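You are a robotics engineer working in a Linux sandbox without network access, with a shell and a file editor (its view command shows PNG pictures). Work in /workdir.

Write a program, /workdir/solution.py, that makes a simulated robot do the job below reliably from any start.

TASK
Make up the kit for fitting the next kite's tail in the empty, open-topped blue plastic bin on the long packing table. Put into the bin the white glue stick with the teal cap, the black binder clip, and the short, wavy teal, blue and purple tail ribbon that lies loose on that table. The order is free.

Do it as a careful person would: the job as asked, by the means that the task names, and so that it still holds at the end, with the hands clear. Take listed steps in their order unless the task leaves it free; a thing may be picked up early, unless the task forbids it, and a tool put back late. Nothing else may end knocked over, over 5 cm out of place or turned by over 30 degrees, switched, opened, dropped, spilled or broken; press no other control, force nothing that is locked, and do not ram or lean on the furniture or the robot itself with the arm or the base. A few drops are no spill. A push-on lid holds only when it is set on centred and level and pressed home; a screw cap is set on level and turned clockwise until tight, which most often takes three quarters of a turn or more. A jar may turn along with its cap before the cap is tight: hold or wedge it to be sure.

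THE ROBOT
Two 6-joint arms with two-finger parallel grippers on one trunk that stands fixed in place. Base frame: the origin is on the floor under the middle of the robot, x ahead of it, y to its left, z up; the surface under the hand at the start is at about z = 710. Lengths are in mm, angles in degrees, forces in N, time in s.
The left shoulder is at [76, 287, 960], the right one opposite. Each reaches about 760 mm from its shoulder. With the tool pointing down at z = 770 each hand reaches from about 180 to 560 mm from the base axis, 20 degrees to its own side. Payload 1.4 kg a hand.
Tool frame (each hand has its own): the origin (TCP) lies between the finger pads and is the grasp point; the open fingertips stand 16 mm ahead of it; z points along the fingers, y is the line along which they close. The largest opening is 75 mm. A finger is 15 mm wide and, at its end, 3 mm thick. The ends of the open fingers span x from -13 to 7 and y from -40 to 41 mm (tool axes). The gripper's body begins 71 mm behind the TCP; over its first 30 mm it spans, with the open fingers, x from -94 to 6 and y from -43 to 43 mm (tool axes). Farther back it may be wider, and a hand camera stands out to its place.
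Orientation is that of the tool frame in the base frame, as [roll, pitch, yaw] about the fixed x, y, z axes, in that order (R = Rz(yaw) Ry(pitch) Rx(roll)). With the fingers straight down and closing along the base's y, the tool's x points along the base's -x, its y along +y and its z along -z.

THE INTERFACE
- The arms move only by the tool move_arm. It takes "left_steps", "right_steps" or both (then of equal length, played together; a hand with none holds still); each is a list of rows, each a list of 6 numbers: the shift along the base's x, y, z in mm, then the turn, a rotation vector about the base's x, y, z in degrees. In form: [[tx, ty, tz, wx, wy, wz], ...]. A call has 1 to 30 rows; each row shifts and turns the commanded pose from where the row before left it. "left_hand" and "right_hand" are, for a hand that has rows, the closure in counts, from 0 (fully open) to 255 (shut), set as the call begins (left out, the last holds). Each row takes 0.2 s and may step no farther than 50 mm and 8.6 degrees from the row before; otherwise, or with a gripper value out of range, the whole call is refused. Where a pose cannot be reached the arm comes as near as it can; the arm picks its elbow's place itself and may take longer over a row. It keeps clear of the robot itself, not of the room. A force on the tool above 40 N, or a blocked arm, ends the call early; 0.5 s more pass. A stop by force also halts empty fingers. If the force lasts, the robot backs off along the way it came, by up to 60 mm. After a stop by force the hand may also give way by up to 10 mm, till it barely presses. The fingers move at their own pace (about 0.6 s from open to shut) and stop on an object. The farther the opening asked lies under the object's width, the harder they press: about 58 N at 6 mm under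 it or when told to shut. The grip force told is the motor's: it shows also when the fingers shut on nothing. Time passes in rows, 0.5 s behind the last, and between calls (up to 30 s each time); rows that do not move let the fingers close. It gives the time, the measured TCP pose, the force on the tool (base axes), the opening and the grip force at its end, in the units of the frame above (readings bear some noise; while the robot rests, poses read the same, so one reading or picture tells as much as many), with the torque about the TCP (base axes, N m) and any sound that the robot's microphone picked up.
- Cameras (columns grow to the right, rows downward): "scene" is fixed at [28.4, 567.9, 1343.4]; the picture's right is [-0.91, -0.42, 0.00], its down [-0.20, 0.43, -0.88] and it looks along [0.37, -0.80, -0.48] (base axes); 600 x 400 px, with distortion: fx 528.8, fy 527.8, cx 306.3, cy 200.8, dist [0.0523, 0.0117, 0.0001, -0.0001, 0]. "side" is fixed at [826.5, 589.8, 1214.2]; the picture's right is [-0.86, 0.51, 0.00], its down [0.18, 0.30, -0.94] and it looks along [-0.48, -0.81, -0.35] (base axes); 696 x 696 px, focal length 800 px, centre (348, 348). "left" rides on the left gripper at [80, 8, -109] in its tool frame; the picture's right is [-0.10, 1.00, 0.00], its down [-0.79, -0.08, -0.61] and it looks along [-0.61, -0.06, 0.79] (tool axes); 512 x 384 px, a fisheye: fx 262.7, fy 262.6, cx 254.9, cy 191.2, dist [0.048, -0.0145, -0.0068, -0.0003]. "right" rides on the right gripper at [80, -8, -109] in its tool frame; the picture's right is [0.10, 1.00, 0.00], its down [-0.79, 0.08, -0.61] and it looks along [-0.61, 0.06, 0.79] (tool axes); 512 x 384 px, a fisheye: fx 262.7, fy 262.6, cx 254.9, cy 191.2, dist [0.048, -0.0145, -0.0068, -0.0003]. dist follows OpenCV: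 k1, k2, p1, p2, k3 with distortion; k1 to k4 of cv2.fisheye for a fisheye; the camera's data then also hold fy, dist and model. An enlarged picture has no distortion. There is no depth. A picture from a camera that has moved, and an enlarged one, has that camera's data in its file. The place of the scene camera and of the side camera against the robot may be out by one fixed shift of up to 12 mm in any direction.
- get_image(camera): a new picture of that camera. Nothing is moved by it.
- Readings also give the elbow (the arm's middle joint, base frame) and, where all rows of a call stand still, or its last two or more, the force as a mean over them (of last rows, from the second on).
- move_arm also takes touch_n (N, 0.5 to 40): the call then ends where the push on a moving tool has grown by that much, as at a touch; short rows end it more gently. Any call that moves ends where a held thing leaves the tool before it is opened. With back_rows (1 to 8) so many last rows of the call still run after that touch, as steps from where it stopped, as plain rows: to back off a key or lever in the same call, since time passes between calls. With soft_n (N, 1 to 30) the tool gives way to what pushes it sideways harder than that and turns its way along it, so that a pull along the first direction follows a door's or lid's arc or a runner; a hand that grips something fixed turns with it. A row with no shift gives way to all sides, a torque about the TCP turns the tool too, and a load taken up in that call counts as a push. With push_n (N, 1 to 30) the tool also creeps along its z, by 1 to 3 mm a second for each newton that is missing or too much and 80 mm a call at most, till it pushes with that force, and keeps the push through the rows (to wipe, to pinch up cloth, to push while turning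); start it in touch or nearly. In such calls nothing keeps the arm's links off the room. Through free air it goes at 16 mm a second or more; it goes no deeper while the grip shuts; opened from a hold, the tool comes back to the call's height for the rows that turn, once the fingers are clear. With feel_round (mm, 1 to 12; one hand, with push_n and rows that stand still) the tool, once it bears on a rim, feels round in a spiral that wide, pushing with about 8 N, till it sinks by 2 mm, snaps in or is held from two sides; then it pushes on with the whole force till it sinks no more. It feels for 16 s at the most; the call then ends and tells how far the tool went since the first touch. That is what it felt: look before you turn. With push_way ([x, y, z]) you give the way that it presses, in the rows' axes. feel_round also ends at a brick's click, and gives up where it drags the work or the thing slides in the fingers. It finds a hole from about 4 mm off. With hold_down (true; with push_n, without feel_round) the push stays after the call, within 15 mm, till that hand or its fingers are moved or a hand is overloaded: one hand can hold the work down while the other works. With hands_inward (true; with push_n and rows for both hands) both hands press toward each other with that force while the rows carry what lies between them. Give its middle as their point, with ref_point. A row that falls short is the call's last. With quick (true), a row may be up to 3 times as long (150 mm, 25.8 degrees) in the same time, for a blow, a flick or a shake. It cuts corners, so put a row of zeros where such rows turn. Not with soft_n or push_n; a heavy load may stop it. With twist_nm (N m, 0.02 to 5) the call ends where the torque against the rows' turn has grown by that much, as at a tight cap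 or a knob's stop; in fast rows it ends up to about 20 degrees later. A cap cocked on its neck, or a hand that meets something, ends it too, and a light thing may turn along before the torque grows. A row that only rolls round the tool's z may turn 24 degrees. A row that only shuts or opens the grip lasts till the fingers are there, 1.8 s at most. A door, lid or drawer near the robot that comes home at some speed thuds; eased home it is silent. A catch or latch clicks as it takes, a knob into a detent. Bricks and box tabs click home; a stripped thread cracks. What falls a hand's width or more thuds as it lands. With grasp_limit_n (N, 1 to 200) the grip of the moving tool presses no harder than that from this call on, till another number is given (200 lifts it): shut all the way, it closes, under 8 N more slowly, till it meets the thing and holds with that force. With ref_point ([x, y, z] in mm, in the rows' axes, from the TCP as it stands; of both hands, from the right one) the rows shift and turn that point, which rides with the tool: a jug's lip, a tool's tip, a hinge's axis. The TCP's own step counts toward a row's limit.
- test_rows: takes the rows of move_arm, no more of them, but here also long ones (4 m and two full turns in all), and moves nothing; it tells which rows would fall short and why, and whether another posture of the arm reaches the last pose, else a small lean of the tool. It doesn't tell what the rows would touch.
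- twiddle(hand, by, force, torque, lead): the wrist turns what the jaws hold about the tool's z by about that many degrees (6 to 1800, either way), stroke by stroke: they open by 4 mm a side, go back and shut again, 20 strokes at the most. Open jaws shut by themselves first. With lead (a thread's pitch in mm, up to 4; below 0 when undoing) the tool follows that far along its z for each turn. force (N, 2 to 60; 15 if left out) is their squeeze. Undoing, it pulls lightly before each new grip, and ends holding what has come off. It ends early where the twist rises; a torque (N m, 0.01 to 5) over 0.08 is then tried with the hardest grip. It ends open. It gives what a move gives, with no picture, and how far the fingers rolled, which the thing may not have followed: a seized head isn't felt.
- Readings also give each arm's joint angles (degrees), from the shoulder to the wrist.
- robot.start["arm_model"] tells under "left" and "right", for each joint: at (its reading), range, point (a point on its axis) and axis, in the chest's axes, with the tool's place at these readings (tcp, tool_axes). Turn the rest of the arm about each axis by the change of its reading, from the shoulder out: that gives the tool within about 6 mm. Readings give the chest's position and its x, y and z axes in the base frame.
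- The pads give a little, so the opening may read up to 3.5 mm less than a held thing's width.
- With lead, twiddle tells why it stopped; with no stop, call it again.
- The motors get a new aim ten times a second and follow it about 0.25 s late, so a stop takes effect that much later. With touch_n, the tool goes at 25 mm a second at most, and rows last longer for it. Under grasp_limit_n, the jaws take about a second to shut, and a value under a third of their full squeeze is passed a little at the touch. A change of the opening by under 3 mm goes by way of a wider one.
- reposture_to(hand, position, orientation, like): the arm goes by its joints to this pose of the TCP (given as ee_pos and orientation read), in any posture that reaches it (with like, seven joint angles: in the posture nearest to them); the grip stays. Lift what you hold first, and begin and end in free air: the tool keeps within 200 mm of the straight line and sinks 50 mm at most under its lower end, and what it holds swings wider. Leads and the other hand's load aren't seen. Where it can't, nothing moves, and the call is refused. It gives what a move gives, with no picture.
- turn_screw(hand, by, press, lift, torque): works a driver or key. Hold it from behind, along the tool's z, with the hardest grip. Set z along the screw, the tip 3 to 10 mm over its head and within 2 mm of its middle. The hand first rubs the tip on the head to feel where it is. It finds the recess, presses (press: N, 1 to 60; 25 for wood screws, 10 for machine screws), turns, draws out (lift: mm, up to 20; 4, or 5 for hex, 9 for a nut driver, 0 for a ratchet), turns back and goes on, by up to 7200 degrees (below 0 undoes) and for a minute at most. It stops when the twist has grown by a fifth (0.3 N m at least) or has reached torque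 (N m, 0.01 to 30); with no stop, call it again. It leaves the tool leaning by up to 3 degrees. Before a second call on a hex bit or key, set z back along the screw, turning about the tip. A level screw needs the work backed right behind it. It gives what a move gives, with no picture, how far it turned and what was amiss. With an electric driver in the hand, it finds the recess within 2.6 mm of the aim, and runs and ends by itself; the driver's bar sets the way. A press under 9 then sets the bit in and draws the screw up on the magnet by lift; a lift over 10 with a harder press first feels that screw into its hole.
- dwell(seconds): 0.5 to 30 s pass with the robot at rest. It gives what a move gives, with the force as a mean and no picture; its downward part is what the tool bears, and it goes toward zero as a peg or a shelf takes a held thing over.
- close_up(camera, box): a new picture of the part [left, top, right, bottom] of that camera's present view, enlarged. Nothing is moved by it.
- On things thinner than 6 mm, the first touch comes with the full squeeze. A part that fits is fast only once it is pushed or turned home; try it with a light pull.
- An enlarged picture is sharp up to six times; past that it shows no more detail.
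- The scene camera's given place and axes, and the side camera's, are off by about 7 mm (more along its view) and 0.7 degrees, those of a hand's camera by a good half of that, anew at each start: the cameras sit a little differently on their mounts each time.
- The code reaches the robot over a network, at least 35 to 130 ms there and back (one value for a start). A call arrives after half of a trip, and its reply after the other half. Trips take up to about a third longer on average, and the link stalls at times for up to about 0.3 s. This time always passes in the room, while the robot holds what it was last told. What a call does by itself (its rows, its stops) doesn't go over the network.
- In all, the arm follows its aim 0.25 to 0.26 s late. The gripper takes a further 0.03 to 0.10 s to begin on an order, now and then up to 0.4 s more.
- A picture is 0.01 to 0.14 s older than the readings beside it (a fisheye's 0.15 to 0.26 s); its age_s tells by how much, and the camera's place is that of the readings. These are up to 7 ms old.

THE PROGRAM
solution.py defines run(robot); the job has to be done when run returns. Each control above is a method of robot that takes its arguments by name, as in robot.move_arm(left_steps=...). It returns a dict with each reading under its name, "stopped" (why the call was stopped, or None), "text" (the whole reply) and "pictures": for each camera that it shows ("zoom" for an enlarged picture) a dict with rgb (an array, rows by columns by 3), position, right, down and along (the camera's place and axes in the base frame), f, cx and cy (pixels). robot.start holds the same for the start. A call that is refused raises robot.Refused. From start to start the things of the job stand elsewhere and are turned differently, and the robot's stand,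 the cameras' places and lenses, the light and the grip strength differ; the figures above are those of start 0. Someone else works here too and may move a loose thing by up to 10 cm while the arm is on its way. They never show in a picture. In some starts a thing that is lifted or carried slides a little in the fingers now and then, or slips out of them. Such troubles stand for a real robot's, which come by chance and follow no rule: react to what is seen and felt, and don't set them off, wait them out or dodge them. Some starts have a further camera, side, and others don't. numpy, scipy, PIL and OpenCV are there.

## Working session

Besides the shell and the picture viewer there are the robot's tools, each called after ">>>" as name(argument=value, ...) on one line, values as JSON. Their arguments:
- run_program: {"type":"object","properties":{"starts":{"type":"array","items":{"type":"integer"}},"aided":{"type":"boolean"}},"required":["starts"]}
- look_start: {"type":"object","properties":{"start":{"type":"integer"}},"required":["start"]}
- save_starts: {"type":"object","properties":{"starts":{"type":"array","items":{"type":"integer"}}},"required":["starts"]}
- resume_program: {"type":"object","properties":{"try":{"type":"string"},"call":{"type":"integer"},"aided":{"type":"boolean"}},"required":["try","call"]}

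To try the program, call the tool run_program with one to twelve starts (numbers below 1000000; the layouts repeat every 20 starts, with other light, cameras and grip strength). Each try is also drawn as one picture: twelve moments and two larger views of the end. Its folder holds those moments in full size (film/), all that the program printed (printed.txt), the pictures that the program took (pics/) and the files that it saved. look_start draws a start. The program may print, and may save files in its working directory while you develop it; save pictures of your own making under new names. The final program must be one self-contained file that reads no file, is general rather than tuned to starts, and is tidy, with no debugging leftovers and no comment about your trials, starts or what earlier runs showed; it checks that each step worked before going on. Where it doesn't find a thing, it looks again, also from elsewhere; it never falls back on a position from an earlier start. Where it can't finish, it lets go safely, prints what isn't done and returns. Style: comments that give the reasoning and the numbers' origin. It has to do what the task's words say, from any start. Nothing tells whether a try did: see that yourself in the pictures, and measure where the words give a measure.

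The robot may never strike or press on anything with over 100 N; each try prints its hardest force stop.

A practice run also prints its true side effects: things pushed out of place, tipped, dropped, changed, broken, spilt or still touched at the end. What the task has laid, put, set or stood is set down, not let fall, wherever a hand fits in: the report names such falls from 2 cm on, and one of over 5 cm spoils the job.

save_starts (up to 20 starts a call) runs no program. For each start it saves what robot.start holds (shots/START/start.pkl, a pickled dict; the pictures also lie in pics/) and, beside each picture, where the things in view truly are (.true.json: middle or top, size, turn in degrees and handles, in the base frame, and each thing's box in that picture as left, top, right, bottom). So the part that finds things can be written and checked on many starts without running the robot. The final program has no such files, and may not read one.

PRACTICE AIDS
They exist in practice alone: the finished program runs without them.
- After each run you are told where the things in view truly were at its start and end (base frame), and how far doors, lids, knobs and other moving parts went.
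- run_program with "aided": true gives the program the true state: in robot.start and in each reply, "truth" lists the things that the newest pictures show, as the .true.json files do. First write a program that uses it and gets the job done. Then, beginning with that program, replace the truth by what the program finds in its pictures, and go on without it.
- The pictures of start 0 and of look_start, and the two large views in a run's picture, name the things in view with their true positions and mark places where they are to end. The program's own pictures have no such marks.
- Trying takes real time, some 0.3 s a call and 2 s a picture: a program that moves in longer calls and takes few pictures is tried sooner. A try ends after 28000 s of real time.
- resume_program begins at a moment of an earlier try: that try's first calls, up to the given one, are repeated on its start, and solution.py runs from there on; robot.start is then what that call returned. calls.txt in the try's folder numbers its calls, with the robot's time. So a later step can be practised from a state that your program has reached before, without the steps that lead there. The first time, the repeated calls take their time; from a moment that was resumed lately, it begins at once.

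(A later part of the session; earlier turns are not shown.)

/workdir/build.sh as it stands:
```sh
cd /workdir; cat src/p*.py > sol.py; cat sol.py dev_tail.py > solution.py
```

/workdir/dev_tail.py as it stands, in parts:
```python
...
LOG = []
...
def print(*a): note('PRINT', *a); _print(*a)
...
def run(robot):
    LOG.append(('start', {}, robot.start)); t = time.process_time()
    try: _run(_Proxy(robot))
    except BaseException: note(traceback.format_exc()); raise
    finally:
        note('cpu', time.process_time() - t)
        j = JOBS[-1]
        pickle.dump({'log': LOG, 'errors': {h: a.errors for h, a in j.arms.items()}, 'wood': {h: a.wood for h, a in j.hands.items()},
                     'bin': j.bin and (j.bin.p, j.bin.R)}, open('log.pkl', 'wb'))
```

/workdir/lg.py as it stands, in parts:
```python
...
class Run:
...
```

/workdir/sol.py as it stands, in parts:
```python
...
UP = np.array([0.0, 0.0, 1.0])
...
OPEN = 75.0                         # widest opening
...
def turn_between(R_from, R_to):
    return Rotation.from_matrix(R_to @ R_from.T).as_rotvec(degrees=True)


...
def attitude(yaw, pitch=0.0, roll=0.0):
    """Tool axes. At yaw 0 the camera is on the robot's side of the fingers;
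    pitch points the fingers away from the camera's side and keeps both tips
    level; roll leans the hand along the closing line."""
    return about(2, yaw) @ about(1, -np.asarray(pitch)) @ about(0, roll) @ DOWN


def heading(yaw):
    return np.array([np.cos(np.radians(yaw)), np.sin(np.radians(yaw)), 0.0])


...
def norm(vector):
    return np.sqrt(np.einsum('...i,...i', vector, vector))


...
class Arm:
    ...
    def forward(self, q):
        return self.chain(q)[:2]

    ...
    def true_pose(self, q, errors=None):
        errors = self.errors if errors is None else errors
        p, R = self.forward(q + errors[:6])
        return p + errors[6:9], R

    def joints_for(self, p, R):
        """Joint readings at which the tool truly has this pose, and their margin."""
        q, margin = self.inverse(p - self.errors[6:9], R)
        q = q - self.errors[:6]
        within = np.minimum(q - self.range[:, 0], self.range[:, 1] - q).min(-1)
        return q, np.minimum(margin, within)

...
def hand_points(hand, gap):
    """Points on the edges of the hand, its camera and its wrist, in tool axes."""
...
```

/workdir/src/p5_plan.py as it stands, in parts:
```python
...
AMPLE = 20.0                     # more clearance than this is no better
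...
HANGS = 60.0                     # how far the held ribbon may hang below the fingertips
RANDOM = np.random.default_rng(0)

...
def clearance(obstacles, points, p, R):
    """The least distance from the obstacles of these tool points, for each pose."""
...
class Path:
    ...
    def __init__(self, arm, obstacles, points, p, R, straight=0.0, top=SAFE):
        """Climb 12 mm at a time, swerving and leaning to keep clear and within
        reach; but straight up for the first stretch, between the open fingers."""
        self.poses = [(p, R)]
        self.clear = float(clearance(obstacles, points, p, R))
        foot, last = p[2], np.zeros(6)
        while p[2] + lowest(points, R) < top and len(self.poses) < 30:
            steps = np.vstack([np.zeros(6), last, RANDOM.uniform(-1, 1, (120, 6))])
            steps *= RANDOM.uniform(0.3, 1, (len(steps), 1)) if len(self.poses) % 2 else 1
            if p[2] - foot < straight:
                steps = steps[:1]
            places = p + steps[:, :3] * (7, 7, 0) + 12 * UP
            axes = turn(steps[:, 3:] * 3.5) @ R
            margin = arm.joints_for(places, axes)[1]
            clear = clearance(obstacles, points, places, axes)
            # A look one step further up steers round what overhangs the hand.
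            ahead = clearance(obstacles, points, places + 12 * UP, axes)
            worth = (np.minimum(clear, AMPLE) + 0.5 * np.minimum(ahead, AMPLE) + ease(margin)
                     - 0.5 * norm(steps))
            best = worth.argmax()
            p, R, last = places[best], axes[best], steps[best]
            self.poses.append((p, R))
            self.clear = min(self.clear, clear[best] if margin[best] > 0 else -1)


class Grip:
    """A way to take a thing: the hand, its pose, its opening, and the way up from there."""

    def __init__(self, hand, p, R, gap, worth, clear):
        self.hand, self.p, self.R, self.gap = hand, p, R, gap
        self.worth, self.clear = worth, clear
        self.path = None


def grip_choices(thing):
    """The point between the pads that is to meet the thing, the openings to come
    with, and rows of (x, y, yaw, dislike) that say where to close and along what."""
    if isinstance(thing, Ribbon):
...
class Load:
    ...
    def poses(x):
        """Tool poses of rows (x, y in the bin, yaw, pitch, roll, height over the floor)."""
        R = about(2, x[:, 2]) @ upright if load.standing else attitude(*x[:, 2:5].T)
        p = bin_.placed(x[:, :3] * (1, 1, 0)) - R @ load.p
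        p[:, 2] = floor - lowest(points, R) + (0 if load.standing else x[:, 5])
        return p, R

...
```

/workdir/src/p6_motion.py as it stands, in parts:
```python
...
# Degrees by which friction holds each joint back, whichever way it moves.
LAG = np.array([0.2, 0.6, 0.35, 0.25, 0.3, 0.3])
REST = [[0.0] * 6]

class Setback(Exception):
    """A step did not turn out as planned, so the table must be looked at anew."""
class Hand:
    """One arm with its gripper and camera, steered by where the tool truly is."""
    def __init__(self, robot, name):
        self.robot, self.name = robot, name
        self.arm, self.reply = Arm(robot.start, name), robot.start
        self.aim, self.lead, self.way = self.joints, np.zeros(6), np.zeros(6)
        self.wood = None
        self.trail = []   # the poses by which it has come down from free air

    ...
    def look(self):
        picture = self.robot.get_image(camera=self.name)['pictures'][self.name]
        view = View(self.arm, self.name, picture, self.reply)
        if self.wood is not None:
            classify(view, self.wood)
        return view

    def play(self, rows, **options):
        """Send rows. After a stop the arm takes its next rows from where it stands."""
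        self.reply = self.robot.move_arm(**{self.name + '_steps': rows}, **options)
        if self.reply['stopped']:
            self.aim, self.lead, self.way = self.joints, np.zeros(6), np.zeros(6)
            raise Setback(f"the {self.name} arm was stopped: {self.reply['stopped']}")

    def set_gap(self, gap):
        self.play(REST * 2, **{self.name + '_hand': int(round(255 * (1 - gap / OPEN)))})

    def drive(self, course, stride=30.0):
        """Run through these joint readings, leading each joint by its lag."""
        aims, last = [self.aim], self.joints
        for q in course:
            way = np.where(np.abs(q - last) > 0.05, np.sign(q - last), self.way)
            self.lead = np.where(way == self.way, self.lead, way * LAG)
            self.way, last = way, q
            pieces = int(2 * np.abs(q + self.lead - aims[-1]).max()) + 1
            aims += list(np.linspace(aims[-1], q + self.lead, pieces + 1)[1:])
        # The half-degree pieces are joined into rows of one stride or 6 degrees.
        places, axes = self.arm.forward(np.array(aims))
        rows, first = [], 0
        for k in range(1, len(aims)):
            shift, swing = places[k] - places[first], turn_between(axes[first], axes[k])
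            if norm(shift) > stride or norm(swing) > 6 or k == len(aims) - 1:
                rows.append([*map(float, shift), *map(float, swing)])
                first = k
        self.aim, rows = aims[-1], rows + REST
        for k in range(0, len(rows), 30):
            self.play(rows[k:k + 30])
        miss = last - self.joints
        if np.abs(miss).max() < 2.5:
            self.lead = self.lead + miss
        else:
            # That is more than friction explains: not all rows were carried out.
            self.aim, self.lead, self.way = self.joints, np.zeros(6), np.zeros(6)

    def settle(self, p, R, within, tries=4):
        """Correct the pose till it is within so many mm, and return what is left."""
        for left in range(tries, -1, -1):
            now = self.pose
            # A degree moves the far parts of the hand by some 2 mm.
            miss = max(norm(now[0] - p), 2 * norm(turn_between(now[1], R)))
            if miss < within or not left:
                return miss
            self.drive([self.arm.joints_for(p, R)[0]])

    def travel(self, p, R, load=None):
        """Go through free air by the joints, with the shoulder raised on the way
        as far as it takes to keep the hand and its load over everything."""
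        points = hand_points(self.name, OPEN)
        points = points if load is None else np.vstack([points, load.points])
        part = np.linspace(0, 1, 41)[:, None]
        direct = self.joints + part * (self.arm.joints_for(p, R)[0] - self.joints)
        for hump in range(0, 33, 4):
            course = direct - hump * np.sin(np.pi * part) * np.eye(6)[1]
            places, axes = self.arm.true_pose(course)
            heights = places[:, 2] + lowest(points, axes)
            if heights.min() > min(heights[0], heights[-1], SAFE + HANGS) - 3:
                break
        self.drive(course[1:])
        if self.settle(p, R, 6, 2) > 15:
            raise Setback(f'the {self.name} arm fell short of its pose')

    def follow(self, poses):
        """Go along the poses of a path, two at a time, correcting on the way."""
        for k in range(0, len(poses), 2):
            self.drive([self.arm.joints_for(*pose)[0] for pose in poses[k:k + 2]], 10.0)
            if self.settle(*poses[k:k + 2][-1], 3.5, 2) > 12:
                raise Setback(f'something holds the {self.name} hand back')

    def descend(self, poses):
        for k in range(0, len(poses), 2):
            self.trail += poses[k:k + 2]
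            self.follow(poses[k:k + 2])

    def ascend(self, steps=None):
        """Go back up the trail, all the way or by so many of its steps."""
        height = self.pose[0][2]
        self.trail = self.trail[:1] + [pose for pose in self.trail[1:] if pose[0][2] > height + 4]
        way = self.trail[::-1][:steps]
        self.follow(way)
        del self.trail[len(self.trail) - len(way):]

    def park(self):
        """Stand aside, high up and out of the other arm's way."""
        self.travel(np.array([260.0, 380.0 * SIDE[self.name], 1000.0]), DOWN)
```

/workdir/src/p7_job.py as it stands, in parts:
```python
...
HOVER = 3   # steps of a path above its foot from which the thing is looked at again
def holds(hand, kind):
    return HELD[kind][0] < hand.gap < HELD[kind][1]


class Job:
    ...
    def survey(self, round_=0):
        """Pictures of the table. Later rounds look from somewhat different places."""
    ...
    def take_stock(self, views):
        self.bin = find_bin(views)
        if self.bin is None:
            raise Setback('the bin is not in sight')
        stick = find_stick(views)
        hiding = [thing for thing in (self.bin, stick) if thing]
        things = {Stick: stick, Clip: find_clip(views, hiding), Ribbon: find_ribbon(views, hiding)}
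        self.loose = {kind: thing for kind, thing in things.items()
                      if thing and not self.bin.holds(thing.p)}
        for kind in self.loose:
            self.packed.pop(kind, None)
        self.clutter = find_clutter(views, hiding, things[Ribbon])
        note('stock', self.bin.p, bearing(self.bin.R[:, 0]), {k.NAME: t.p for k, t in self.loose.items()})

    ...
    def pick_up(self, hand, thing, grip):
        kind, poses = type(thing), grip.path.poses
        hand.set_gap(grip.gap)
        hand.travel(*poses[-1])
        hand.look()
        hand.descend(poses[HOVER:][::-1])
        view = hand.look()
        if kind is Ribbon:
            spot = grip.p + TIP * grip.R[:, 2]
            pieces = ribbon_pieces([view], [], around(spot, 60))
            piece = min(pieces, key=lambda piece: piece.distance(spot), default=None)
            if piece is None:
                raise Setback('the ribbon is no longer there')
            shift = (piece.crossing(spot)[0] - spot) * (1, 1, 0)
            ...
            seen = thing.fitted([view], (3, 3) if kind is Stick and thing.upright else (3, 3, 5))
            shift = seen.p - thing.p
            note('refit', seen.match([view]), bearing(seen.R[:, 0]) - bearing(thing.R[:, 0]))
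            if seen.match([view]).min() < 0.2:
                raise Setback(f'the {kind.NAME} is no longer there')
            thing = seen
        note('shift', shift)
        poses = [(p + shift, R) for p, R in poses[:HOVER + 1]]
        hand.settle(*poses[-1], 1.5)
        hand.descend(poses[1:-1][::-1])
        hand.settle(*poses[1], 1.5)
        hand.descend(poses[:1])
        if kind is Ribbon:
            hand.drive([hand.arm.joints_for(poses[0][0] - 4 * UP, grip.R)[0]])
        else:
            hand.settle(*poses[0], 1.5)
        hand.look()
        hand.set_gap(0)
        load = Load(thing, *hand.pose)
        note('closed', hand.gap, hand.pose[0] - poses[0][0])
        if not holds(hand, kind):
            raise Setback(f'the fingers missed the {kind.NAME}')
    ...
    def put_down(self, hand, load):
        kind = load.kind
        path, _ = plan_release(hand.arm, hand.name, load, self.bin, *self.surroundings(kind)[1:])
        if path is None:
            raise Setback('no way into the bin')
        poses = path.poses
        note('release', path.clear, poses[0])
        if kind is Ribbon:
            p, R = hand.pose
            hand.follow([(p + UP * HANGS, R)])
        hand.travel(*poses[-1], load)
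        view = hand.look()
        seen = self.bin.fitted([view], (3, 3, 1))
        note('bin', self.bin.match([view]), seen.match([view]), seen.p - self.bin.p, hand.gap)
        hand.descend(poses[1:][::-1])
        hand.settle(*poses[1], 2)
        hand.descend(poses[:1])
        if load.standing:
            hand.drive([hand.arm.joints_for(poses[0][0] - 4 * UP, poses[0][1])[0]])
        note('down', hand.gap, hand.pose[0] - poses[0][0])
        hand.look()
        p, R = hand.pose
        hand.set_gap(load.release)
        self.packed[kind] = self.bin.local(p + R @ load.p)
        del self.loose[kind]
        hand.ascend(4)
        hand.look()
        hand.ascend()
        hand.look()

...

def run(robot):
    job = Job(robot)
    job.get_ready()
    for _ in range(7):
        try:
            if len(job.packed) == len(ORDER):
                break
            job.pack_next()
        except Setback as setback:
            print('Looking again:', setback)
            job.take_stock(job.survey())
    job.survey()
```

```bash
cd /workdir && cat runs/010_start0/notes.txt
```

```text
(0, 0, -12) [ -2.8   1.5 -11.6] [ -2.6   1.2 -13.0] [ -2.5   1.1 -12.9] [ -2.5   1.2 -12.9] [32.0, 63.9, 0.0, 30.0, 58.1, 99.8, -56.3] [32.0, 63.8, 0.0, 30.6, 57.7, 99.8, -56.3]
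(0, 0, -12) [ -1.2   1.8  -3.1] [ -1.7   1.2  -2.6] [ -1.7   1.2  -2.6] [ -1.7   1.2  -2.6] [31.9, 61.1, 0.0, 36.6, 53.1, 99.8, -56.3] [31.9, 61.1, 0.0, 36.6, 53.0, 99.8, -56.3]
(0, 0, -12) [ -2.6   1.0  -4.9] [ -2.6   1.2  -5.3] [ -2.6   1.2  -5.2] [ -2.6   1.2  -5.2] [32.0, 60.8, 0.0, 40.4, 50.0, 99.8, -56.3] [32.0, 60.8, 0.0, 40.4, 50.0, 99.8, -56.3]
(0, 0, -3) [ -2.2   1.6  -5.3] [ -2.2   1.6  -5.2] [ -2.2   1.6  -5.2] [ -2.2   1.6  -5.1] [31.9, 60.8, 0.0, 41.0, 49.3, 99.8, -56.3] [31.9, 60.8, 0.0, 41.0, 49.3, 99.8, -56.3]
(0, 0, -3) [ -1.9   0.8  -4.4] [ -1.9   0.8  -4.4] [ -1.9   0.8  -4.4] [ -2.0   0.8  -4.4] [32.0, 60.9, 0.0, 41.5, 48.7, 99.8, -56.3] [32.0, 60.9, 0.0, 41.5, 48.7, 99.9, -56.3]
(0, 0, 3) [ -2.2   0.7  -6.3] [ -2.0   1.1  -6.5] [ -2.0   1.1  -6.4] [ -2.0   1.1  -6.4] [32.0, 60.7, 0.0, 41.6, 48.7, 99.9, -56.3] [32.0, 60.7, 0.0, 41.6, 48.7, 99.9, -56.3]
(0, 0, 3) [ -1.5   0.9  -4.1] [ -1.5   0.9  -4.0] [ -1.5   0.9  -3.9] [ -1.4   0.9  -3.8] [32.0, 60.5, 0.0, 40.8, 49.4, 99.9, -56.3] [32.0, 60.5, 0.0, 40.8, 49.4, 99.9, -56.3]
(0, 0, 3) [ -1.6   0.6  -4.1] [ -1.6   0.7  -4.2] [ -1.6   0.7  -4.1] [ -1.6   0.6  -4.1] [32.0, 60.5, 0.0, 40.3, 49.9, 99.9, -56.3] [32.0, 60.5, 0.0, 40.3, 49.9, 99.9, -56.3]
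(0, 0, 3) [ -1.6   0.5  -1.8] [ -1.6   0.5  -1.5] [ -1.5   0.5  -1.4] [ -1.5   0.5  -1.4] [32.0, 60.4, 0.0, 39.3, 50.8, 99.9, -56.3] [32.0, 60.3, 0.0, 39.3, 50.7, 99.9, -56.3]
(0, 0, 12) [ -0.6   0.2   4.2] [ -0.6   0.2   4.1] [ -0.6   0.2   4.1] [ -0.6   0.2   4.1] [32.0, 60.0, 0.0, 36.3, 53.2, 99.9, -56.3] [32.0, 60.0, 0.0, 36.3, 53.2, 99.9, -56.3]
(3, 0, 0) [  0.0  -0.5  10.7] [  0.0  -0.5  10.7] [  0.0  -0.5  10.7] [  0.0  -0.5  10.7] [31.8, 61.3, 0.0, 32.6, 55.1, 99.9, -56.3] [31.8, 61.3, 0.0, 32.6, 55.1, 99.9, -56.3]
(-3, 0, 0) [  2.1  -1.2   9.3] [  2.1  -1.2   9.2] [  2.1  -1.2   9.1] [  2.1  -1.2   9.1] [31.9, 61.5, 0.0, 32.4, 55.3, 99.9, -56.3] [31.9, 61.5, 0.0, 32.4, 55.3, 99.9, -56.3]
(-3, 0, 0) [ -2.0   2.0  -6.0] [ -2.0   2.0  -6.0] [ -2.0   2.0  -6.0] [ -2.0   2.0  -5.9] [32.1, 60.8, 0.0, 36.3, 54.3, 99.9, -56.3] [32.1, 60.8, 0.0, 36.3, 54.3, 99.9, -56.3]
(0, 3, 0) [ -2.0   0.2  -4.4] [ -2.0   0.2  -4.4] [ -2.0   0.2  -4.4] [ -2.0   0.2  -4.3] [31.9, 60.0, 0.0, 37.6, 53.5, 99.9, -56.3] [31.9, 60.0, 0.0, 37.6, 53.5, 99.9, -56.3]
(0, 3, 0) [ -1.8  -1.2  -3.8] [ -1.8  -1.2  -3.8] [ -1.8  -1.2  -3.8] [ -1.8  -1.1  -3.8] [31.8, 59.4, 0.0, 38.6, 52.9, 99.9, -56.3] [31.8, 59.4, 0.0, 38.6, 52.9, 99.9, -56.3]
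(0, 0, -12) [  1.1   0.2   4.8] [  1.1   0.3   4.8] [  1.0   0.3   4.8] [  1.0   0.3   4.7] [32.8, 27.7, 0.0, 88.4, 58.2, 98.4, 53.0] [32.8, 27.7, 0.0, 88.4, 58.2, 98.4, 53.0]
(0, 0, -12) [  0.5  -0.5   7.7] [  0.5  -0.5   7.7] [  0.5  -0.5   7.7] [  0.4  -0.5   7.6] [33.0, 27.7, 0.0, 90.4, 55.7, 98.4, 53.0] [33.0, 27.7, 0.0, 90.4, 55.7, 98.4, 53.0]
(0, 0, -12) [  1.2  -1.1  10.5] [  1.1  -1.1  10.5] [  1.1  -1.1  10.4] [  1.0  -1.1  10.4] [33.0, 28.1, 0.0, 92.0, 53.4, 98.4, 53.0] [33.0, 28.1, 0.0, 92.0, 53.4, 98.4, 53.0]
(0, 0, -3) [  0.8  -0.8   9.3] [  0.8  -0.8   9.2] [  0.8  -0.8   9.2] [  0.7  -0.8   9.1] [33.0, 28.5, 0.0, 92.5, 52.8, 98.4, 53.0] [33.0, 28.5, 0.0, 92.5, 52.8, 98.4, 53.0]
(0, 0, -3) [  1.6  -1.3   9.3] [  1.6  -1.2   9.1] [  1.6  -1.2   9.1] [  1.5  -1.1   9.1] [33.0, 28.8, 0.0, 92.7, 52.2, 98.4, 53.0] [33.0, 28.8, 0.0, 92.7, 52.2, 98.4, 53.0]
(0, 0, 3) [  1.5  -1.1   6.2] [  1.4  -1.1   6.2] [  1.4  -1.1   6.2] [  1.4  -1.1   6.1] [33.0, 28.8, 0.0, 92.7, 52.2, 98.4, 53.0] [33.0, 28.8, 0.0, 92.7, 52.2, 98.4, 53.0]
(0, 0, 3) [ -0.1   0.4   3.7] [  0.0   0.4   3.7] [  0.0   0.4   3.7] [  0.0   0.3   3.7] [32.9, 28.8, 0.0, 92.6, 52.8, 98.3, 53.0] [32.9, 28.8, 0.0, 92.6, 52.8, 98.3, 53.0]
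(0, 0, 3) [ -0.6   0.7   2.0] [ -0.6   0.7   2.0] [ -0.5   0.7   2.0] [ -0.5   0.7   2.1] [32.9, 28.8, 0.0, 92.3, 53.4, 98.3, 53.0] [32.9, 28.8, 0.0, 92.2, 53.4, 98.3, 53.0]
(0, 0, 3) [ -0.7   1.3   1.0] [ -0.7   1.3   1.0] [ -0.6   1.3   1.1] [ -0.6   1.2   1.1] [32.8, 28.8, 0.0, 91.8, 54.1, 98.3, 53.0] [32.8, 28.8, 0.0, 91.8, 54.1, 98.3, 53.0]
(0, 0, 12) [ -2.0   1.9  -3.9] [ -2.0   1.9  -3.8] [ -1.9   1.9  -3.7] [ -1.9   1.8  -3.7] [32.8, 28.6, 0.0, 90.5, 56.2, 98.3, 53.0] [32.8, 28.5, 0.0, 90.4, 56.2, 98.3, 53.0]
(3, 0, 0) [ -0.9   0.1   0.3] [ -0.9   0.1   0.3] [ -0.9   0.1   0.3] [ -0.8   0.1   0.4] [32.7, 28.6, 0.0, 89.5, 56.4, 98.3, 53.0] [32.7, 28.6, 0.0, 89.5, 56.4, 98.3, 53.0]
(-3, 0, 0) [  1.7  -0.6   0.4] [  1.7  -0.6   0.4] [  1.7  -0.6   0.5] [  1.6  -0.6   0.5] [32.9, 28.5, 0.0, 89.5, 56.4, 98.3, 53.0] [32.9, 28.5, 0.0, 89.5, 56.4, 98.3, 53.0]
(-3, 0, 0) [  1.8   0.7  -0.4] [  1.8   0.7  -0.4] [  1.7   0.7  -0.4] [  1.7   0.7  -0.4] [33.0, 28.2, 0.0, 90.1, 56.4, 98.3, 53.0] [33.0, 28.2, 0.0, 90.1, 56.4, 98.3, 53.0]
(0, 3, 0) [  0.2   0.2  -0.3] [  0.1   0.2  -0.3] [  0.1   0.2  -0.3] [  0.1   0.2  -0.3] [32.8, 27.7, 0.0, 90.9, 56.2, 98.3, 53.0] [32.8, 27.7, 0.0, 90.9, 56.2, 98.3, 53.0]
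(0, 3, 0) [ -1.1  -1.3   0.3] [ -1.1  -1.3   0.3] [ -1.1  -1.2   0.3] [ -1.1  -1.2   0.3] [32.7, 27.2, 0.0, 91.5, 56.1, 98.3, 53.0] [32.7, 27.2, 0.0, 91.5, 56.1, 98.3, 53.0]
```

```bash
cd /workdir && python3 - <<'E'
import re
s=open('src/p6_motion.py').read()
a=s.index("    def play(self"); b=s.index("    def settle(self")
s=s[:a]+'''    def play(self, rows, **options):
        self.reply = self.robot.move_arm(**{self.name + '_steps': rows}, **options)
        if self.reply['stopped']:
            raise Setback(f"the {self.name} arm was stopped: {self.reply['stopped']}")

    def set_gap(self, gap):
        self.play(REST, **{self.name + '_hand': int(round(255 * (1 - gap / OPEN)))})

    def drive(self, course, stride=30.0):
        """Run through these joint readings. The rows start from where the arm is
        read to be, which makes up for what it fell short last time, and a joint
        that turns back is given its slack on top."""
        last = self.joints
        aims = [last + self.lead]
        for q in course:
            self.lead, last = np.clip(self.lead + q - last, -LAG, LAG), q
            pieces = int(2 * np.abs(q + self.lead - aims[-1]).max()) + 1
            aims += list(np.linspace(aims[-1], q + self.lead, pieces + 1)[1:])
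        # The half-degree pieces are joined into rows of one stride or 6 degrees.
        places, axes = self.arm.forward(np.array(aims))
        rows, first = [], 0
        for k in range(1, len(aims)):
            shift, swing = places[k] - places[first], turn_between(axes[first], axes[k])
            if norm(shift) > stride or norm(swing) > 6 or k == len(aims) - 1:
                rows.append([*map(float, shift), *map(float, swing)])
                first = k
        rows += REST
        for k in range(0, len(rows), 30):
            self.play(rows[k:k + 30])

    def step(self, *poses):
        """Go slowly through these poses and tell by how many mm the last was missed."""
        self.drive([self.arm.joints_for(*pose)[0] for pose in poses], 8.0)
        return self.miss(*poses[-1])

    def miss(self, p, R):
        # A degree moves the far parts of the hand by some 2 mm.
        now = self.pose
        return max(norm(now[0] - p), 2 * norm(turn_between(now[1], R)))

'''+s[b:]
a=s.index("    def settle(self"); b=s.index("    def travel(self")
s=s[:a]+'''    def settle(self, p, R, within, tries=4):
        """Correct the pose till it is within so many mm, and tell what is left."""
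        for _ in range(tries):
            if self.miss(p, R) > within:
                self.step((p, R))
        return self.miss(p, R)

'''+s[b:]
a=s.index("    def follow(self"); b=s.index("    def ascend(self")
s=s[:a]+'''    def follow(self, poses):
        """Go along a path. Friction explains a miss of 10 mm, but not a lasting one."""
        for pose in poses:
            if self.step(pose) > 12 and self.settle(*pose, 8, 2) > 12:
                raise Setback(f'something holds the {self.name} hand back')

    def descend(self, poses):
        for pose in poses:
            self.trail.append(pose)
            self.follow([pose])

'''+s[b:]
s=s.replace("self.aim, self.lead, self.way = self.joints, np.zeros(6), np.zeros(6)\n        self.wood","self.lead = np.zeros(6)\n        self.wood")
s=s.replace("REST = [[0.0] * 6]","REST = [[0.0] * 6] * 2   # still rows, in which the soft arm comes to rest")
s=s.replace("LAG = np.array([0.2, 0.6, 0.35, 0.25, 0.3, 0.3])","LAG = np.array([0.15, 0.6, 0.35, 0.2, 0.25, 0.25])")
s=s.replace("self.settle(p, R, 6, 2) > 15","self.settle(p, R, 10, 2) > 15")
open('src/p6_motion.py','w').write(s)

s=open('src/p5_plan.py').read()
s=s.replace('''            self.clear = min(self.clear, clear[best] if margin[best] > 0 else -1)
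''','''            self.clear = min(self.clear, clear[best] if margin[best] > 0 else -1)

    def smoothed(self):
        """The poses with the jitter taken out where it gains no room: each time a
        joint turns back, its friction throws the tool off by millimetres."""
        q = self.arm.joints_for(*map(np.array, zip(*self.poses)))[0]
        wanted = np.minimum(clearance(self.obstacles, self.points, *self.arm.true_pose(q)),
                            min(self.clear + 3, AMPLE))
        free = np.arange(len(q)) > self.straight / RISE
        for _ in range(25):
            tried = np.vstack([q[:1], (q[:-2] + 2 * q[1:-1] + q[2:]) / 4, q[-1:]])
            clear = clearance(self.obstacles, self.points, *self.arm.true_pose(tried))
            q = np.where((free & (clear > wanted - 1))[:, None], tried, q)
        return list(zip(*self.arm.true_pose(q)))
''')
s=s.replace('''        self.poses = [(p, R)]
''','''        self.arm, self.obstacles, self.points, self.straight = arm, obstacles, points, straight
        self.poses = [(p, R)]
''')
s=s.replace("+ 12 * UP","+ RISE * UP").replace("Climb 12 mm at a time","Climb step by step").replace("RANDOM = np","RISE = 12.0                      # height of one step of a path\nRANDOM = np")
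open('src/p5_plan.py','w').write(s)

s=open('src/p7_job.py').read()
s=s.replace("grip.path.poses","grip.path.smoothed()").replace("poses = path.poses","poses = path.smoothed()")
s=s.replace("hand.descend(poses[HOVER:][::-1])","hand.trail = poses[-1:]\n        hand.descend(poses[HOVER:-1][::-1])")
s=s.replace("        hand.settle(*poses[-1], 1.5)\n","        hand.settle(*poses[-1], 4)\n").replace("        hand.settle(*poses[1], 1.5)\n","        hand.settle(*poses[1], 3)\n")
s=s.replace("hand.descend(poses[1:][::-1])\n        hand.settle(*poses[1], 2)\n","hand.trail = poses[-1:]\n        hand.descend(poses[1:-1][::-1])\n        hand.settle(*poses[1], 3)\n")
s=s.replace("hand.drive([hand.arm.joints_for(poses[0][0] - 4 * UP, grip.R)[0]])","hand.step((poses[0][0] - 4 * UP, grip.R))")
s=s.replace("hand.drive([hand.arm.joints_for(poses[0][0] - 4 * UP, poses[0][1])[0]])","hand.step((poses[0][0] - 4 * UP, poses[0][1]))")
s=s.replace("""        for kind in self.loose:
            self.packed.pop(kind, None)
""","""        self.loose = {kind: thing for kind, thing in self.loose.items() if kind not in self.packed}
""")
s=s.replace("    job.survey()\n","""    for name, hand in job.hands.items():
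        for yaw in (0, 35, -35):
            for pitch in (35, 25, 15):
                R = attitude(yaw, pitch)
                for back in (0, 30, 60, 90):
                    p = job.bin.p + (-back, 0, 190) - 20 * heading(yaw)
                    if hand.arm.joints_for(p, R)[1] > 3:
                        break
                else:
                    continue
                hand.travel(p, R)
                hand.look()
                break
        hand.park()
""")
open('src/p7_job.py','w').write(s)
s=open('dev_tail.py').read()
s=s.replace("def run(robot):","""STEPS = []
_step = Hand.step
def _step2(s, *poses):
    try: return _step(s, *poses)
    finally: STEPS.append((sum(e[0] != 'note' for e in LOG) - 1, s.name, poses[-1], s.pose, s.gap))
Hand.step = _step2
def run(robot):""").replace("{'log': LOG,","{'log': LOG, 'steps': STEPS,")
open('dev_tail.py','w').write(s)
E
sh build.sh; python3 -c "import solution"
cat > trk.py <<'E'
from lg import *
for tag in sys.argv[1:]:
    r=Run(tag); S=r.D['steps']; E=np.array([np.r_[a[0]-t[0],norm(turn_between(a[1],t[1])),r.bin.holds(t[0])] for k,h,t,a,g in S])
    for inb in (0,1):
        e=E[E[:,4]==inb]; lat=norm(e[:,:2])
        print(tag,'bin' if inb else 'tab',len(e),'lat',np.percentile(lat,[50,90,100]),'z',np.percentile(e[:,2],[0,10,50,90,100]),'ang',np.percentile(e[:,3],[50,90,100]),end=' ')
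    c=[(float(clearance([r.bin],hand_points(h,g),*a)),float(clearance([r.bin],hand_points(h,g),*t)),k) for k,h,t,a,g in S if r.bin.holds(t[0])]
    print('clear %.1f (planned %.1f) at %d'%min(c))
E
```

```text
(no output)
```

>>> run_program(starts=[0,1,2,3,4,5], aided=true)

```text
start 0: the program ran to its end; ended at 410 s after 261 calls; force stops 0; side effects: none; picture: runs/011_start0/film.png
truly, at the start (base frame, mm): glue stick middle [324.0, 16.0, 758.0], turned -91.0 degrees; bin marked TAILS middle [604.0, -15.0, 773.0], turned 93.0 degrees; binder clip middle [308.0, -96.0, 718.0], turned -156.0 degrees; curled ribbon middle [422.0, 39.0, 714.0]; kite rod middle [545.0, 224.0, 711.0]
truly, at the end (base frame, mm): glue stick middle [559.0, -11.0, 763.0], turned -30.0 degrees; bin marked TAILS middle [604.0, -15.0, 773.0], turned 93.0 degrees; binder clip middle [602.0, -33.0, 723.0], turned 5.0 degrees; curled ribbon middle [624.0, 28.0, 722.0]; kite rod middle [497.0, 426.0, 711.0]; long rainbow tail middle [496.0, 340.0, 695.0]; kite rod middle [541.0, 471.0, 711.0]; crumpled tissue middle [388.0, 662.0, 717.0]; kite rod middle [545.0, 224.0, 711.0]
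truly, parts that move: tape reel turns from 0 (shut) to 360 (open) degrees: 0 at the start, 0 to 0 on the way, 0 at the end

start 1: the program ran to its end; ended at 569 s after 352 calls; force stops 0; side effects: none; picture: runs/011_start1/film.png
truly, at the start (base frame, mm): glue stick middle [301.0, -31.0, 758.0], turned -37.0 degrees; bin marked TAILS middle [600.0, -83.0, 772.0], turned 81.0 degrees; binder clip middle [392.0, -148.0, 718.0], turned 146.0 degrees; curled ribbon middle [422.0, -11.0, 714.0]; kite rod middle [497.0, 376.0, 711.0]; long rainbow tail middle [496.0, 290.0, 695.0]; kite rod middle [541.0, 421.0, 711.0]; kite rod middle [545.0, 174.0, 711.0]; crumpled tissue middle [388.0, 612.0, 717.0]
truly, at the end (base frame, mm): glue stick middle [544.0, -72.0, 762.0], turned 6.0 degrees; bin marked TAILS middle [600.0, -83.0, 772.0], turned 81.0 degrees; binder clip middle [655.0, -85.0, 722.0], turned 86.0 degrees; curled ribbon middle [354.0, -128.0, 723.0]; kite rod middle [497.0, 376.0, 711.0]; crumpled tissue middle [388.0, 612.0, 717.0]; long rainbow tail middle [496.0, 290.0, 695.0]; kite rod middle [541.0, 421.0, 711.0]
truly, parts that move: tape reel turns from 0 (shut) to 360 (open) degrees: 0 at the start, 0 to 0 on the way, 0 at the end
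Looking again: something holds the right hand back
Looking again: no way was found to take what is left
Looking again: no way was found to take what is left
Looking again: no way was found to take what is left
Looking again: no way was found to take what is left

start 2: the program ran to its end; ended at 818 s after 514 calls; force stops 0; side effects: none; picture: runs/011_start2/film.png
truly, at the start (base frame, mm): glue stick middle [316.0, 1.0, 758.0], turned 108.0 degrees; bin marked TAILS middle [554.0, -16.0, 773.0], turned 93.0 degrees; binder clip middle [246.0, -31.0, 718.0], turned 99.0 degrees; curled ribbon middle [372.0, 39.0, 714.0]; kite rod middle [495.0, 223.0, 711.0]; long rainbow tail middle [446.0, 340.0, 695.0]
truly, at the end (base frame, mm): glue stick middle [513.0, -26.0, 738.0], turned -61.0 degrees; bin marked TAILS middle [554.0, -15.0, 773.0], turned 93.0 degrees; binder clip middle [510.0, -16.0, 723.0], turned -69.0 degrees; curled ribbon middle [609.0, 15.0, 720.0]; kite rod middle [447.0, 426.0, 711.0]; long rainbow tail middle [446.0, 340.0, 695.0]; kite rod middle [491.0, 470.0, 711.0]; kite rod middle [495.0, 223.0, 711.0]; crumpled tissue middle [339.0, 662.0, 717.0]; kite rod middle [503.0, -560.0, 711.0]; packed kite middle [608.0, -355.0, 746.0]; kite with tails middle [570.0, 428.0, 710.0]; packed kite middle [594.0, -296.0, 746.0]; packed kite middle [598.0, -355.0, 722.0], turned 90.0 degrees; kite rod middle [483.0, 630.0, 711.0]; packed kite middle [625.0, -354.0, 738.0], turned 90.0 degrees
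truly, parts that move: tape reel turns from 0 (shut) to 360 (open) degrees: 0 at the start, 0 to 0 on the way, 0 at the end
Looking again: something holds the right hand back
Looking again: the fingers missed the binder clip
Looking again: the fingers missed the binder clip
Looking again: the fingers missed the binder clip

start 3: the program ran to its end; ended at 408 s after 259 calls; force stops 0; side effects: none; picture: runs/011_start3/film.png
truly, at the start (base frame, mm): glue stick middle [339.0, 145.0, 758.0], turned 145.0 degrees; bin marked TAILS middle [604.0, 34.0, 773.0], turned 93.0 degrees; binder clip middle [354.0, -12.0, 718.0], turned 96.0 degrees; curled ribbon middle [422.0, 89.0, 714.0]; packed kite middle [658.0, -305.0, 746.0]; packed kite middle [644.0, -246.0, 746.0]; packed kite middle [648.0, -305.0, 722.0], turned 90.0 degrees; kite rod middle [553.0, -510.0, 711.0]; packed kite middle [675.0, -304.0, 738.0], turned 90.0 degrees; packed kite middle [649.0, -187.0, 730.0], turned 90.0 degrees; packed kite middle [664.0, -303.0, 714.0], turned 90.0 degrees; packed kite middle [688.0, -247.0, 738.0], turned 90.0 degrees; packed kite middle [684.0, -187.0, 746.0]; packed kite middle [696.0, -304.0, 730.0], turned 90.0 degrees; packed kite middle [679.0, -188.0, 738.0], turned 90.0 degrees; packed kite middle [645.0, -131.0, 746.0]
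truly, at the end (base frame, mm): glue stick middle [563.0, 32.0, 763.0], turned 105.0 degrees; bin marked TAILS middle [604.0, 34.0, 773.0], turned 93.0 degrees; binder clip middle [665.0, 33.0, 723.0], turned 94.0 degrees; curled ribbon middle [619.0, 72.0, 718.0]; long rainbow tail middle [496.0, 390.0, 695.0]; kite rod middle [497.0, 476.0, 711.0]; kite rod middle [545.0, 273.0, 711.0]; kite rod middle [541.0, 520.0, 711.0]; kite rod middle [553.0, -510.0, 711.0]
truly, parts that move: tape reel turns from 0 (shut) to 360 (open) degrees: 0 at the start, 0 to 0 on the way, 0 at the end

start 4: the program ran to its end; ended at 675 s after 392 calls; force stops 0; side effects: none; picture: runs/011_start4/film.png
truly, at the start (base frame, mm): glue stick middle [390.0, 28.0, 758.0], turned 129.0 degrees; bin marked TAILS middle [663.0, -7.0, 773.0], turned 92.0 degrees; binder clip middle [358.0, -46.0, 718.0], turned -93.0 degrees; curled ribbon middle [472.0, 39.0, 714.0]
truly, at the end (base frame, mm): glue stick middle [626.0, -9.0, 763.0], turned -179.0 degrees; bin marked TAILS middle [663.0, -7.0, 773.0], turned 92.0 degrees; binder clip middle [668.0, -22.0, 723.0], turned 2.0 degrees; curled ribbon middle [591.0, -95.0, 718.0]; kite rod middle [547.0, 426.0, 711.0]; long rainbow tail middle [546.0, 340.0, 695.0]; crumpled tissue middle [438.0, 662.0, 717.0]
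Looking again: no way into the bin
Looking again: something holds the right hand back
Looking again: no way was found to take what is left
Looking again: no way was found to take what is left
Looking again: no way was found to take what is left

start 5: the program ran to its end; ended at 424 s after 264 calls; force stops 0; side effects: none; picture: runs/011_start5/film.png
truly, at the start (base frame, mm): glue stick middle [302.0, 148.0, 758.0], turned 96.0 degrees; bin marked TAILS middle [604.0, 34.0, 773.0], turned 93.0 degrees; binder clip middle [357.0, 18.0, 718.0], turned -45.0 degrees; curled ribbon middle [422.0, 89.0, 714.0]; kite rod middle [545.0, 273.0, 711.0]; long rainbow tail middle [496.0, 390.0, 695.0]; kite rod middle [497.0, 476.0, 711.0]
truly, at the end (base frame, mm): glue stick middle [629.0, 19.0, 763.0], turned 164.0 degrees; bin marked TAILS middle [604.0, 35.0, 773.0], turned 93.0 degrees; binder clip middle [598.0, 62.0, 723.0], turned -172.0 degrees; curled ribbon middle [541.0, -2.0, 722.0]; long rainbow tail middle [496.0, 390.0, 695.0]; kite rod middle [497.0, 476.0, 711.0]; kite rod middle [545.0, 273.0, 711.0]; kite rod middle [541.0, 520.0, 711.0]; kite rod middle [553.0, -510.0, 711.0]
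```

```bash
cd /workdir; python3 trk.py 0 1 2 3 4 5; for n in 1 2 4; do echo == $n; cut -c1-190 runs/011_start$n/notes.txt | sed 's/array//g' | awk '/no way was found/{c++} c<2'; done
```

```text
0 tab 84 lat [1.  2.2 4.2] z [-3.7 -1.8 -0.2  1.7  3.6] ang [0.3 0.6 0.8] 0 bin 92 lat [1.3 3.3 6.4] z [-11.2  -6.3  -0.1   5.7  12.5] ang [0.4 1.1 1.5] clear 12.4 (planned 14.8) at 152
1 tab 88 lat [0.8 2.4 5.8] z [-24.9  -2.1  -0.    1.7   3.8] ang [0.3 0.6 1.5] 1 bin 55 lat [1.  2.4 5.3] z [-14.   -3.3   0.1   3.    6.3] ang [0.3 0.7 1.2] clear 12.6 (planned 16.7) at 80
2 tab 199 lat [ 0.9  2.6 66.3] z [-29.7  -1.3   0.    1.3  15. ] ang [ 0.3  0.7 14.7] 2 bin 88 lat [1.4 3.8 6.3] z [-11.6  -4.6   0.1   4.3  10.9] ang [0.3 1.  1.5] clear 14.7 (planned 16.7) at 406
3 tab 85 lat [0.7 2.  4. ] z [-8.2 -1.3  0.1  1.5  3.1] ang [0.2 0.5 1. ] 3 bin 87 lat [1.2 2.6 3.9] z [-8.6 -4.6 -0.2  3.7  6.8] ang [0.4 0.7 1.2] clear 13.7 (planned 14.7) at 75
4 tab 118 lat [ 1.1  2.9 14.8] z [-13.4  -2.   -0.1   2.    4.9] ang [0.3 0.7 4. ] 4 bin 55 lat [1.1 3.1 5. ] z [-14.3  -4.8   0.2   4.4  19.8] ang [0.4 1.  2. ] clear 8.9 (planned 9.7) at 145
5 tab 85 lat [0.8 2.  4.6] z [-6.3 -1.3 -0.   1.3  3. ] ang [0.3 0.5 0.7] 5 bin 92 lat [1.3 3.9 8. ] z [-15.5  -6.7   0.3   6.   15.7] ang [0.4 1.2 1.9] clear 14.3 (planned 16.6) at 85
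== 1
[27|p12] calibration 0.31 {'right': 2260, 'left': 2075}
[27|p12] stock [ 611.5 -101.4  710. ] -10.98 {'glue stick': ([314.4, -38.6, 758.5]), 'binder clip': ([ 411.5, -150. ,  717. ]), 'ribbon': ([435. , -24.7, 714. ])}
[27|p12] plan binder clip right [ 407. -155.  732.][62. 30. -8.] 47 21.47
[41|p14] refit [0.84] -4.17
[41|p14] shift [1.7 6.9 0. ]
[47|p15] closed 31.20 [-1.3 -0.1 -0.5]
[62|p17] release 15.57 [ 682. -114.  743.][-9. 52.  3.]
[64|p18] bin [0.93] [0.95] [ 1.5 -1.4  0. ] 31.10
[77|p18] down 31.10 [2.8 1.4 6.3]
[97|p21] plan ribbon right [419. -24. 726.][61. -0.  0.] 44 24.39
[111|p23] shift [-1.2  0.6  0. ]
[118|p24] closed 1.50 [-1.  -0.1 -0. ]
[133|p26] release 16.68 [ 601. -145.  739.][ 80.  -1. -17.]
[138|p26] PRINT Looking again: something holds the right hand back
[164|p38] stock [ 611.3 -101.6  710. ] -11.02 {'glue stick': ([314.9, -38.6, 758.5])}
[164|p38] plan glue stick right [313. -36. 790.][-50.  20.   0.] 62 35.69
[178|p40] refit [0.92, 0.93] 0.00
[178|p40] shift [1.2 0.2 0. ]
[187|p41] closed 23.40 [-0.   0.2  2. ]
[202|p43] release 20.49 [552. -91. 795.][-7. 20.  0.]
[204|p44] bin [0.79] [0.82] [-0.2 -4.3  0. ] 23.40
[218|p44] down 23.40 [ 1.6 -0.3 -1.7]
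[238|p47] PRINT Looking again: no way was found to take what is left
[264|p59] stock [ 612.  -101.7  710. ] -10.90 {}
== 2
[27|p12] calibration 0.30 {'right': 1308, 'left': 1468}
[27|p12] stock [541.1 -10.3 710. ] 3.72 {'glue stick': ([302.7,   5.1, 758.5]), 'binder clip': ([244.1, -26.2, 717. ]), 'ribbon': ([356.2,  41.8, 714. ])}
[27|p12] plan binder clip right [246. -24. 733.][ 16. -20.  -8.] 56 13.05
[41|p14] refit [0.92] 0.27
[41|p14] shift [ 0.2 -1.3  0. ]
[61|p14] PRINT Looking again: something holds the right hand back
[87|p26] stock [541.7  -9.6 710. ] 3.98 {'glue stick': ([296.2, -36.7, 722.3]), 'binder clip': ([243.6,  -9.1, 717. ]), 'ribbon': ([356.5,  40.8, 714. ])}
[87|p26] plan binder clip right [250. -14. 732.][154.  38.  -8.] 56 8.86
[101|p28] refit [0.55] -1.51
[101|p28] shift [-10.2   7.2   0. ]
[111|p29] closed 37.10 [0.25, 0.76, -0.03]
[127|p29] PRINT Looking again: the fingers missed the binder clip
[153|p41] stock [541.3  -9.9 710. ] 3.91 {'glue stick': ([296.6, -36.4, 722.3]), 'binder clip': ([243.6,  -6.8, 717. ]), 'ribbon': ([356.4,  41.1, 714. ])}
[153|p41] plan binder clip right [246.  -4. 733.][ 19. -20.  -8.] 47 5.11
[167|p43] refit [0.96] -1.08
[167|p43] shift [ 1.  -1.5  0. ]
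[172|p44] closed 36.30 [0.65, 0.14, 0.66]
[188|p44] PRINT Looking again: the fingers missed the binder clip
[214|p56] stock [542.   -9.7 710. ] 4.09 {'glue stick': ([296.4, -36.6, 722.3]), 'binder clip': ([243.6,  -8.2, 717. ]), 'ribbon': ([356.7,  41.2, 714. ])}
[214|p56] plan binder clip right [250. -13. 732.][154.  38.  -8.] 56 8.54
[228|p58] refit [0.6] -0.08
[228|p58] shift [-9.7  6.6  0. ]
[237|p59] closed 0.10 [-5.8 -1.8  4. ]
[253|p59] PRINT Looking again: the fingers missed the binder clip
[279|p71] stock [541.4  -9.4 710. ] 3.99 {'glue stick': ([296.7, -36.2, 722.3]), 'binder clip': ([241.8, -13.4, 717. ]), 'ribbon': ([356.5,  41.3, 714. ])}
[279|p71] plan binder clip right [248. -17. 732.][159.  38.  -8.] 56 9.17
[293|p73] refit [0.47] -351.45
[293|p73] shift [-12.    5.2   0. ]
[303|p74] closed 31.70 [2.5 4.7 0.2]
[318|p76] release 19.95 [492. -11. 752.][ 4. 14.  2.]
[320|p77] bin [0.93] [0.94] [ 1.6 -3.7  0. ] 31.10
[332|p77] down 30.90 [-0.41, -0.03, -0.39]
[350|p80] plan ribbon left [347.  53. 726.][-129.   -0.    0.] 44 21.12
[364|p82] shift [-0.77, 0.7, 0.0]
[370|p83] closed 1.30 [0.29, -0.24, 0.08]
[385|p85] release 16.53 [554.  31. 741.][-88.   3.  16.]
[388|p86] bin [0.64] [0.68] [ 3.9 -2.4  0. ] 1.30
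[409|p86] down 1.30 [ 1.  -1.5  3. ]
[432|p89] plan glue stick right [294. -38. 728.][29. -0.  0.] 50 22.49
[446|p91] refit [0.84, 0.96] -0.11
[446|p91] shift [-0.44, 0.93, 0.0]
[451|p92] closed 23.90 [-0.64, 0.94, -0.39]
[466|p94] release 15.39 [492. -24. 742.][11.  9. -4.]
[468|p95] bin [0.76] [0.77] [ 1.5 -3.8  0. ] 23.70
[481|p95] down 23.70 [2.1 0.9 7.9]
[514|p104] cpu 96.69
== 4
[27|p12] calibration 0.36 {'right': 890, 'left': 1230}
[27|p12] stock [657.6 -19.8 710. ] 0.73 {'glue stick': ([387.3,  21.7, 758.5]), 'binder clip': ([337.7, -50.7, 717. ]), 'ribbon': ([466.7,  31.5, 714. ])}
[27|p12] plan binder clip right [335. -50. 729.][-13.  10.   0.] 47 21.09
[41|p14] refit [0.65] -3.16
[41|p14] shift [ 1.4 -0.4  0. ]
[50|p15] closed 30.90 [2.1 2.4 1.2]
[67|p17] PRINT Looking again: no way into the bin
[93|p29] stock [657.5 -19.9 710. ] 0.64 {'glue stick': ([387.1,  22.3, 758.5]), 'binder clip': ([339.3, -53.7, 717. ]), 'ribbon': ([466.7,  31.4, 714. ])}
[93|p29] plan binder clip right [338. -53. 728.][-16.  -0.   0.] 56 21.22
[107|p31] refit [0.78] 0.28
[107|p31] shift [-0.3, 0.3, 0.0]
[116|p32] closed 30.80 [3.5 2.  0.4]
[131|p34] release 10.07 [655. -58. 748.][ 95.   8. -32.]
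[133|p35] bin [0.8] [0.83] [ 4.7 -1.2  0. ] 30.80
[145|p35] down 30.80 [0.76, -0.63, 0.22]
[163|p38] plan ribbon right [449.   1. 726.][-73.  -0.   0.] 44 20.68
[177|p40] shift [-0.06, -0.03, 0.0]
[183|p41] closed 1.60 [ 2.3  1.6 -3.1]
[198|p43] release 10.25 [650. -63. 748.][ 92.   6. -33.]
[204|p43] PRINT Looking again: something holds the right hand back
[230|p55] stock [658.3 -20.2 710. ] 0.54 {'glue stick': ([387.2,  22.4, 758.5]), 'ribbon': ([ 580.7, -104.2,  714. ])}
[230|p55] plan glue stick right [385.  25. 789.][-50.  35.   0.] 62 90.49
[244|p57] refit [0.87, 0.94] 0.00
[244|p57] shift [-3.8  4.7  0. ]
[250|p58] closed 23.80 [0.02, 0.2, 0.32]
[265|p60] release 19.91 [611. -22. 793.][ 1. 35.  0.]
[267|p61] bin [0.91] [0.92] [5.1 2.6 0. ] 23.50
[283|p61] down 23.50 [ 3.1  2.3 -0.2]
[304|p64] PRINT Looking again: no way was found to take what is left
[330|p76] stock [657.8 -20.1 710. ] 0.55 {'ribbon': ([ 581.1, -104. ,  714. ])}
```

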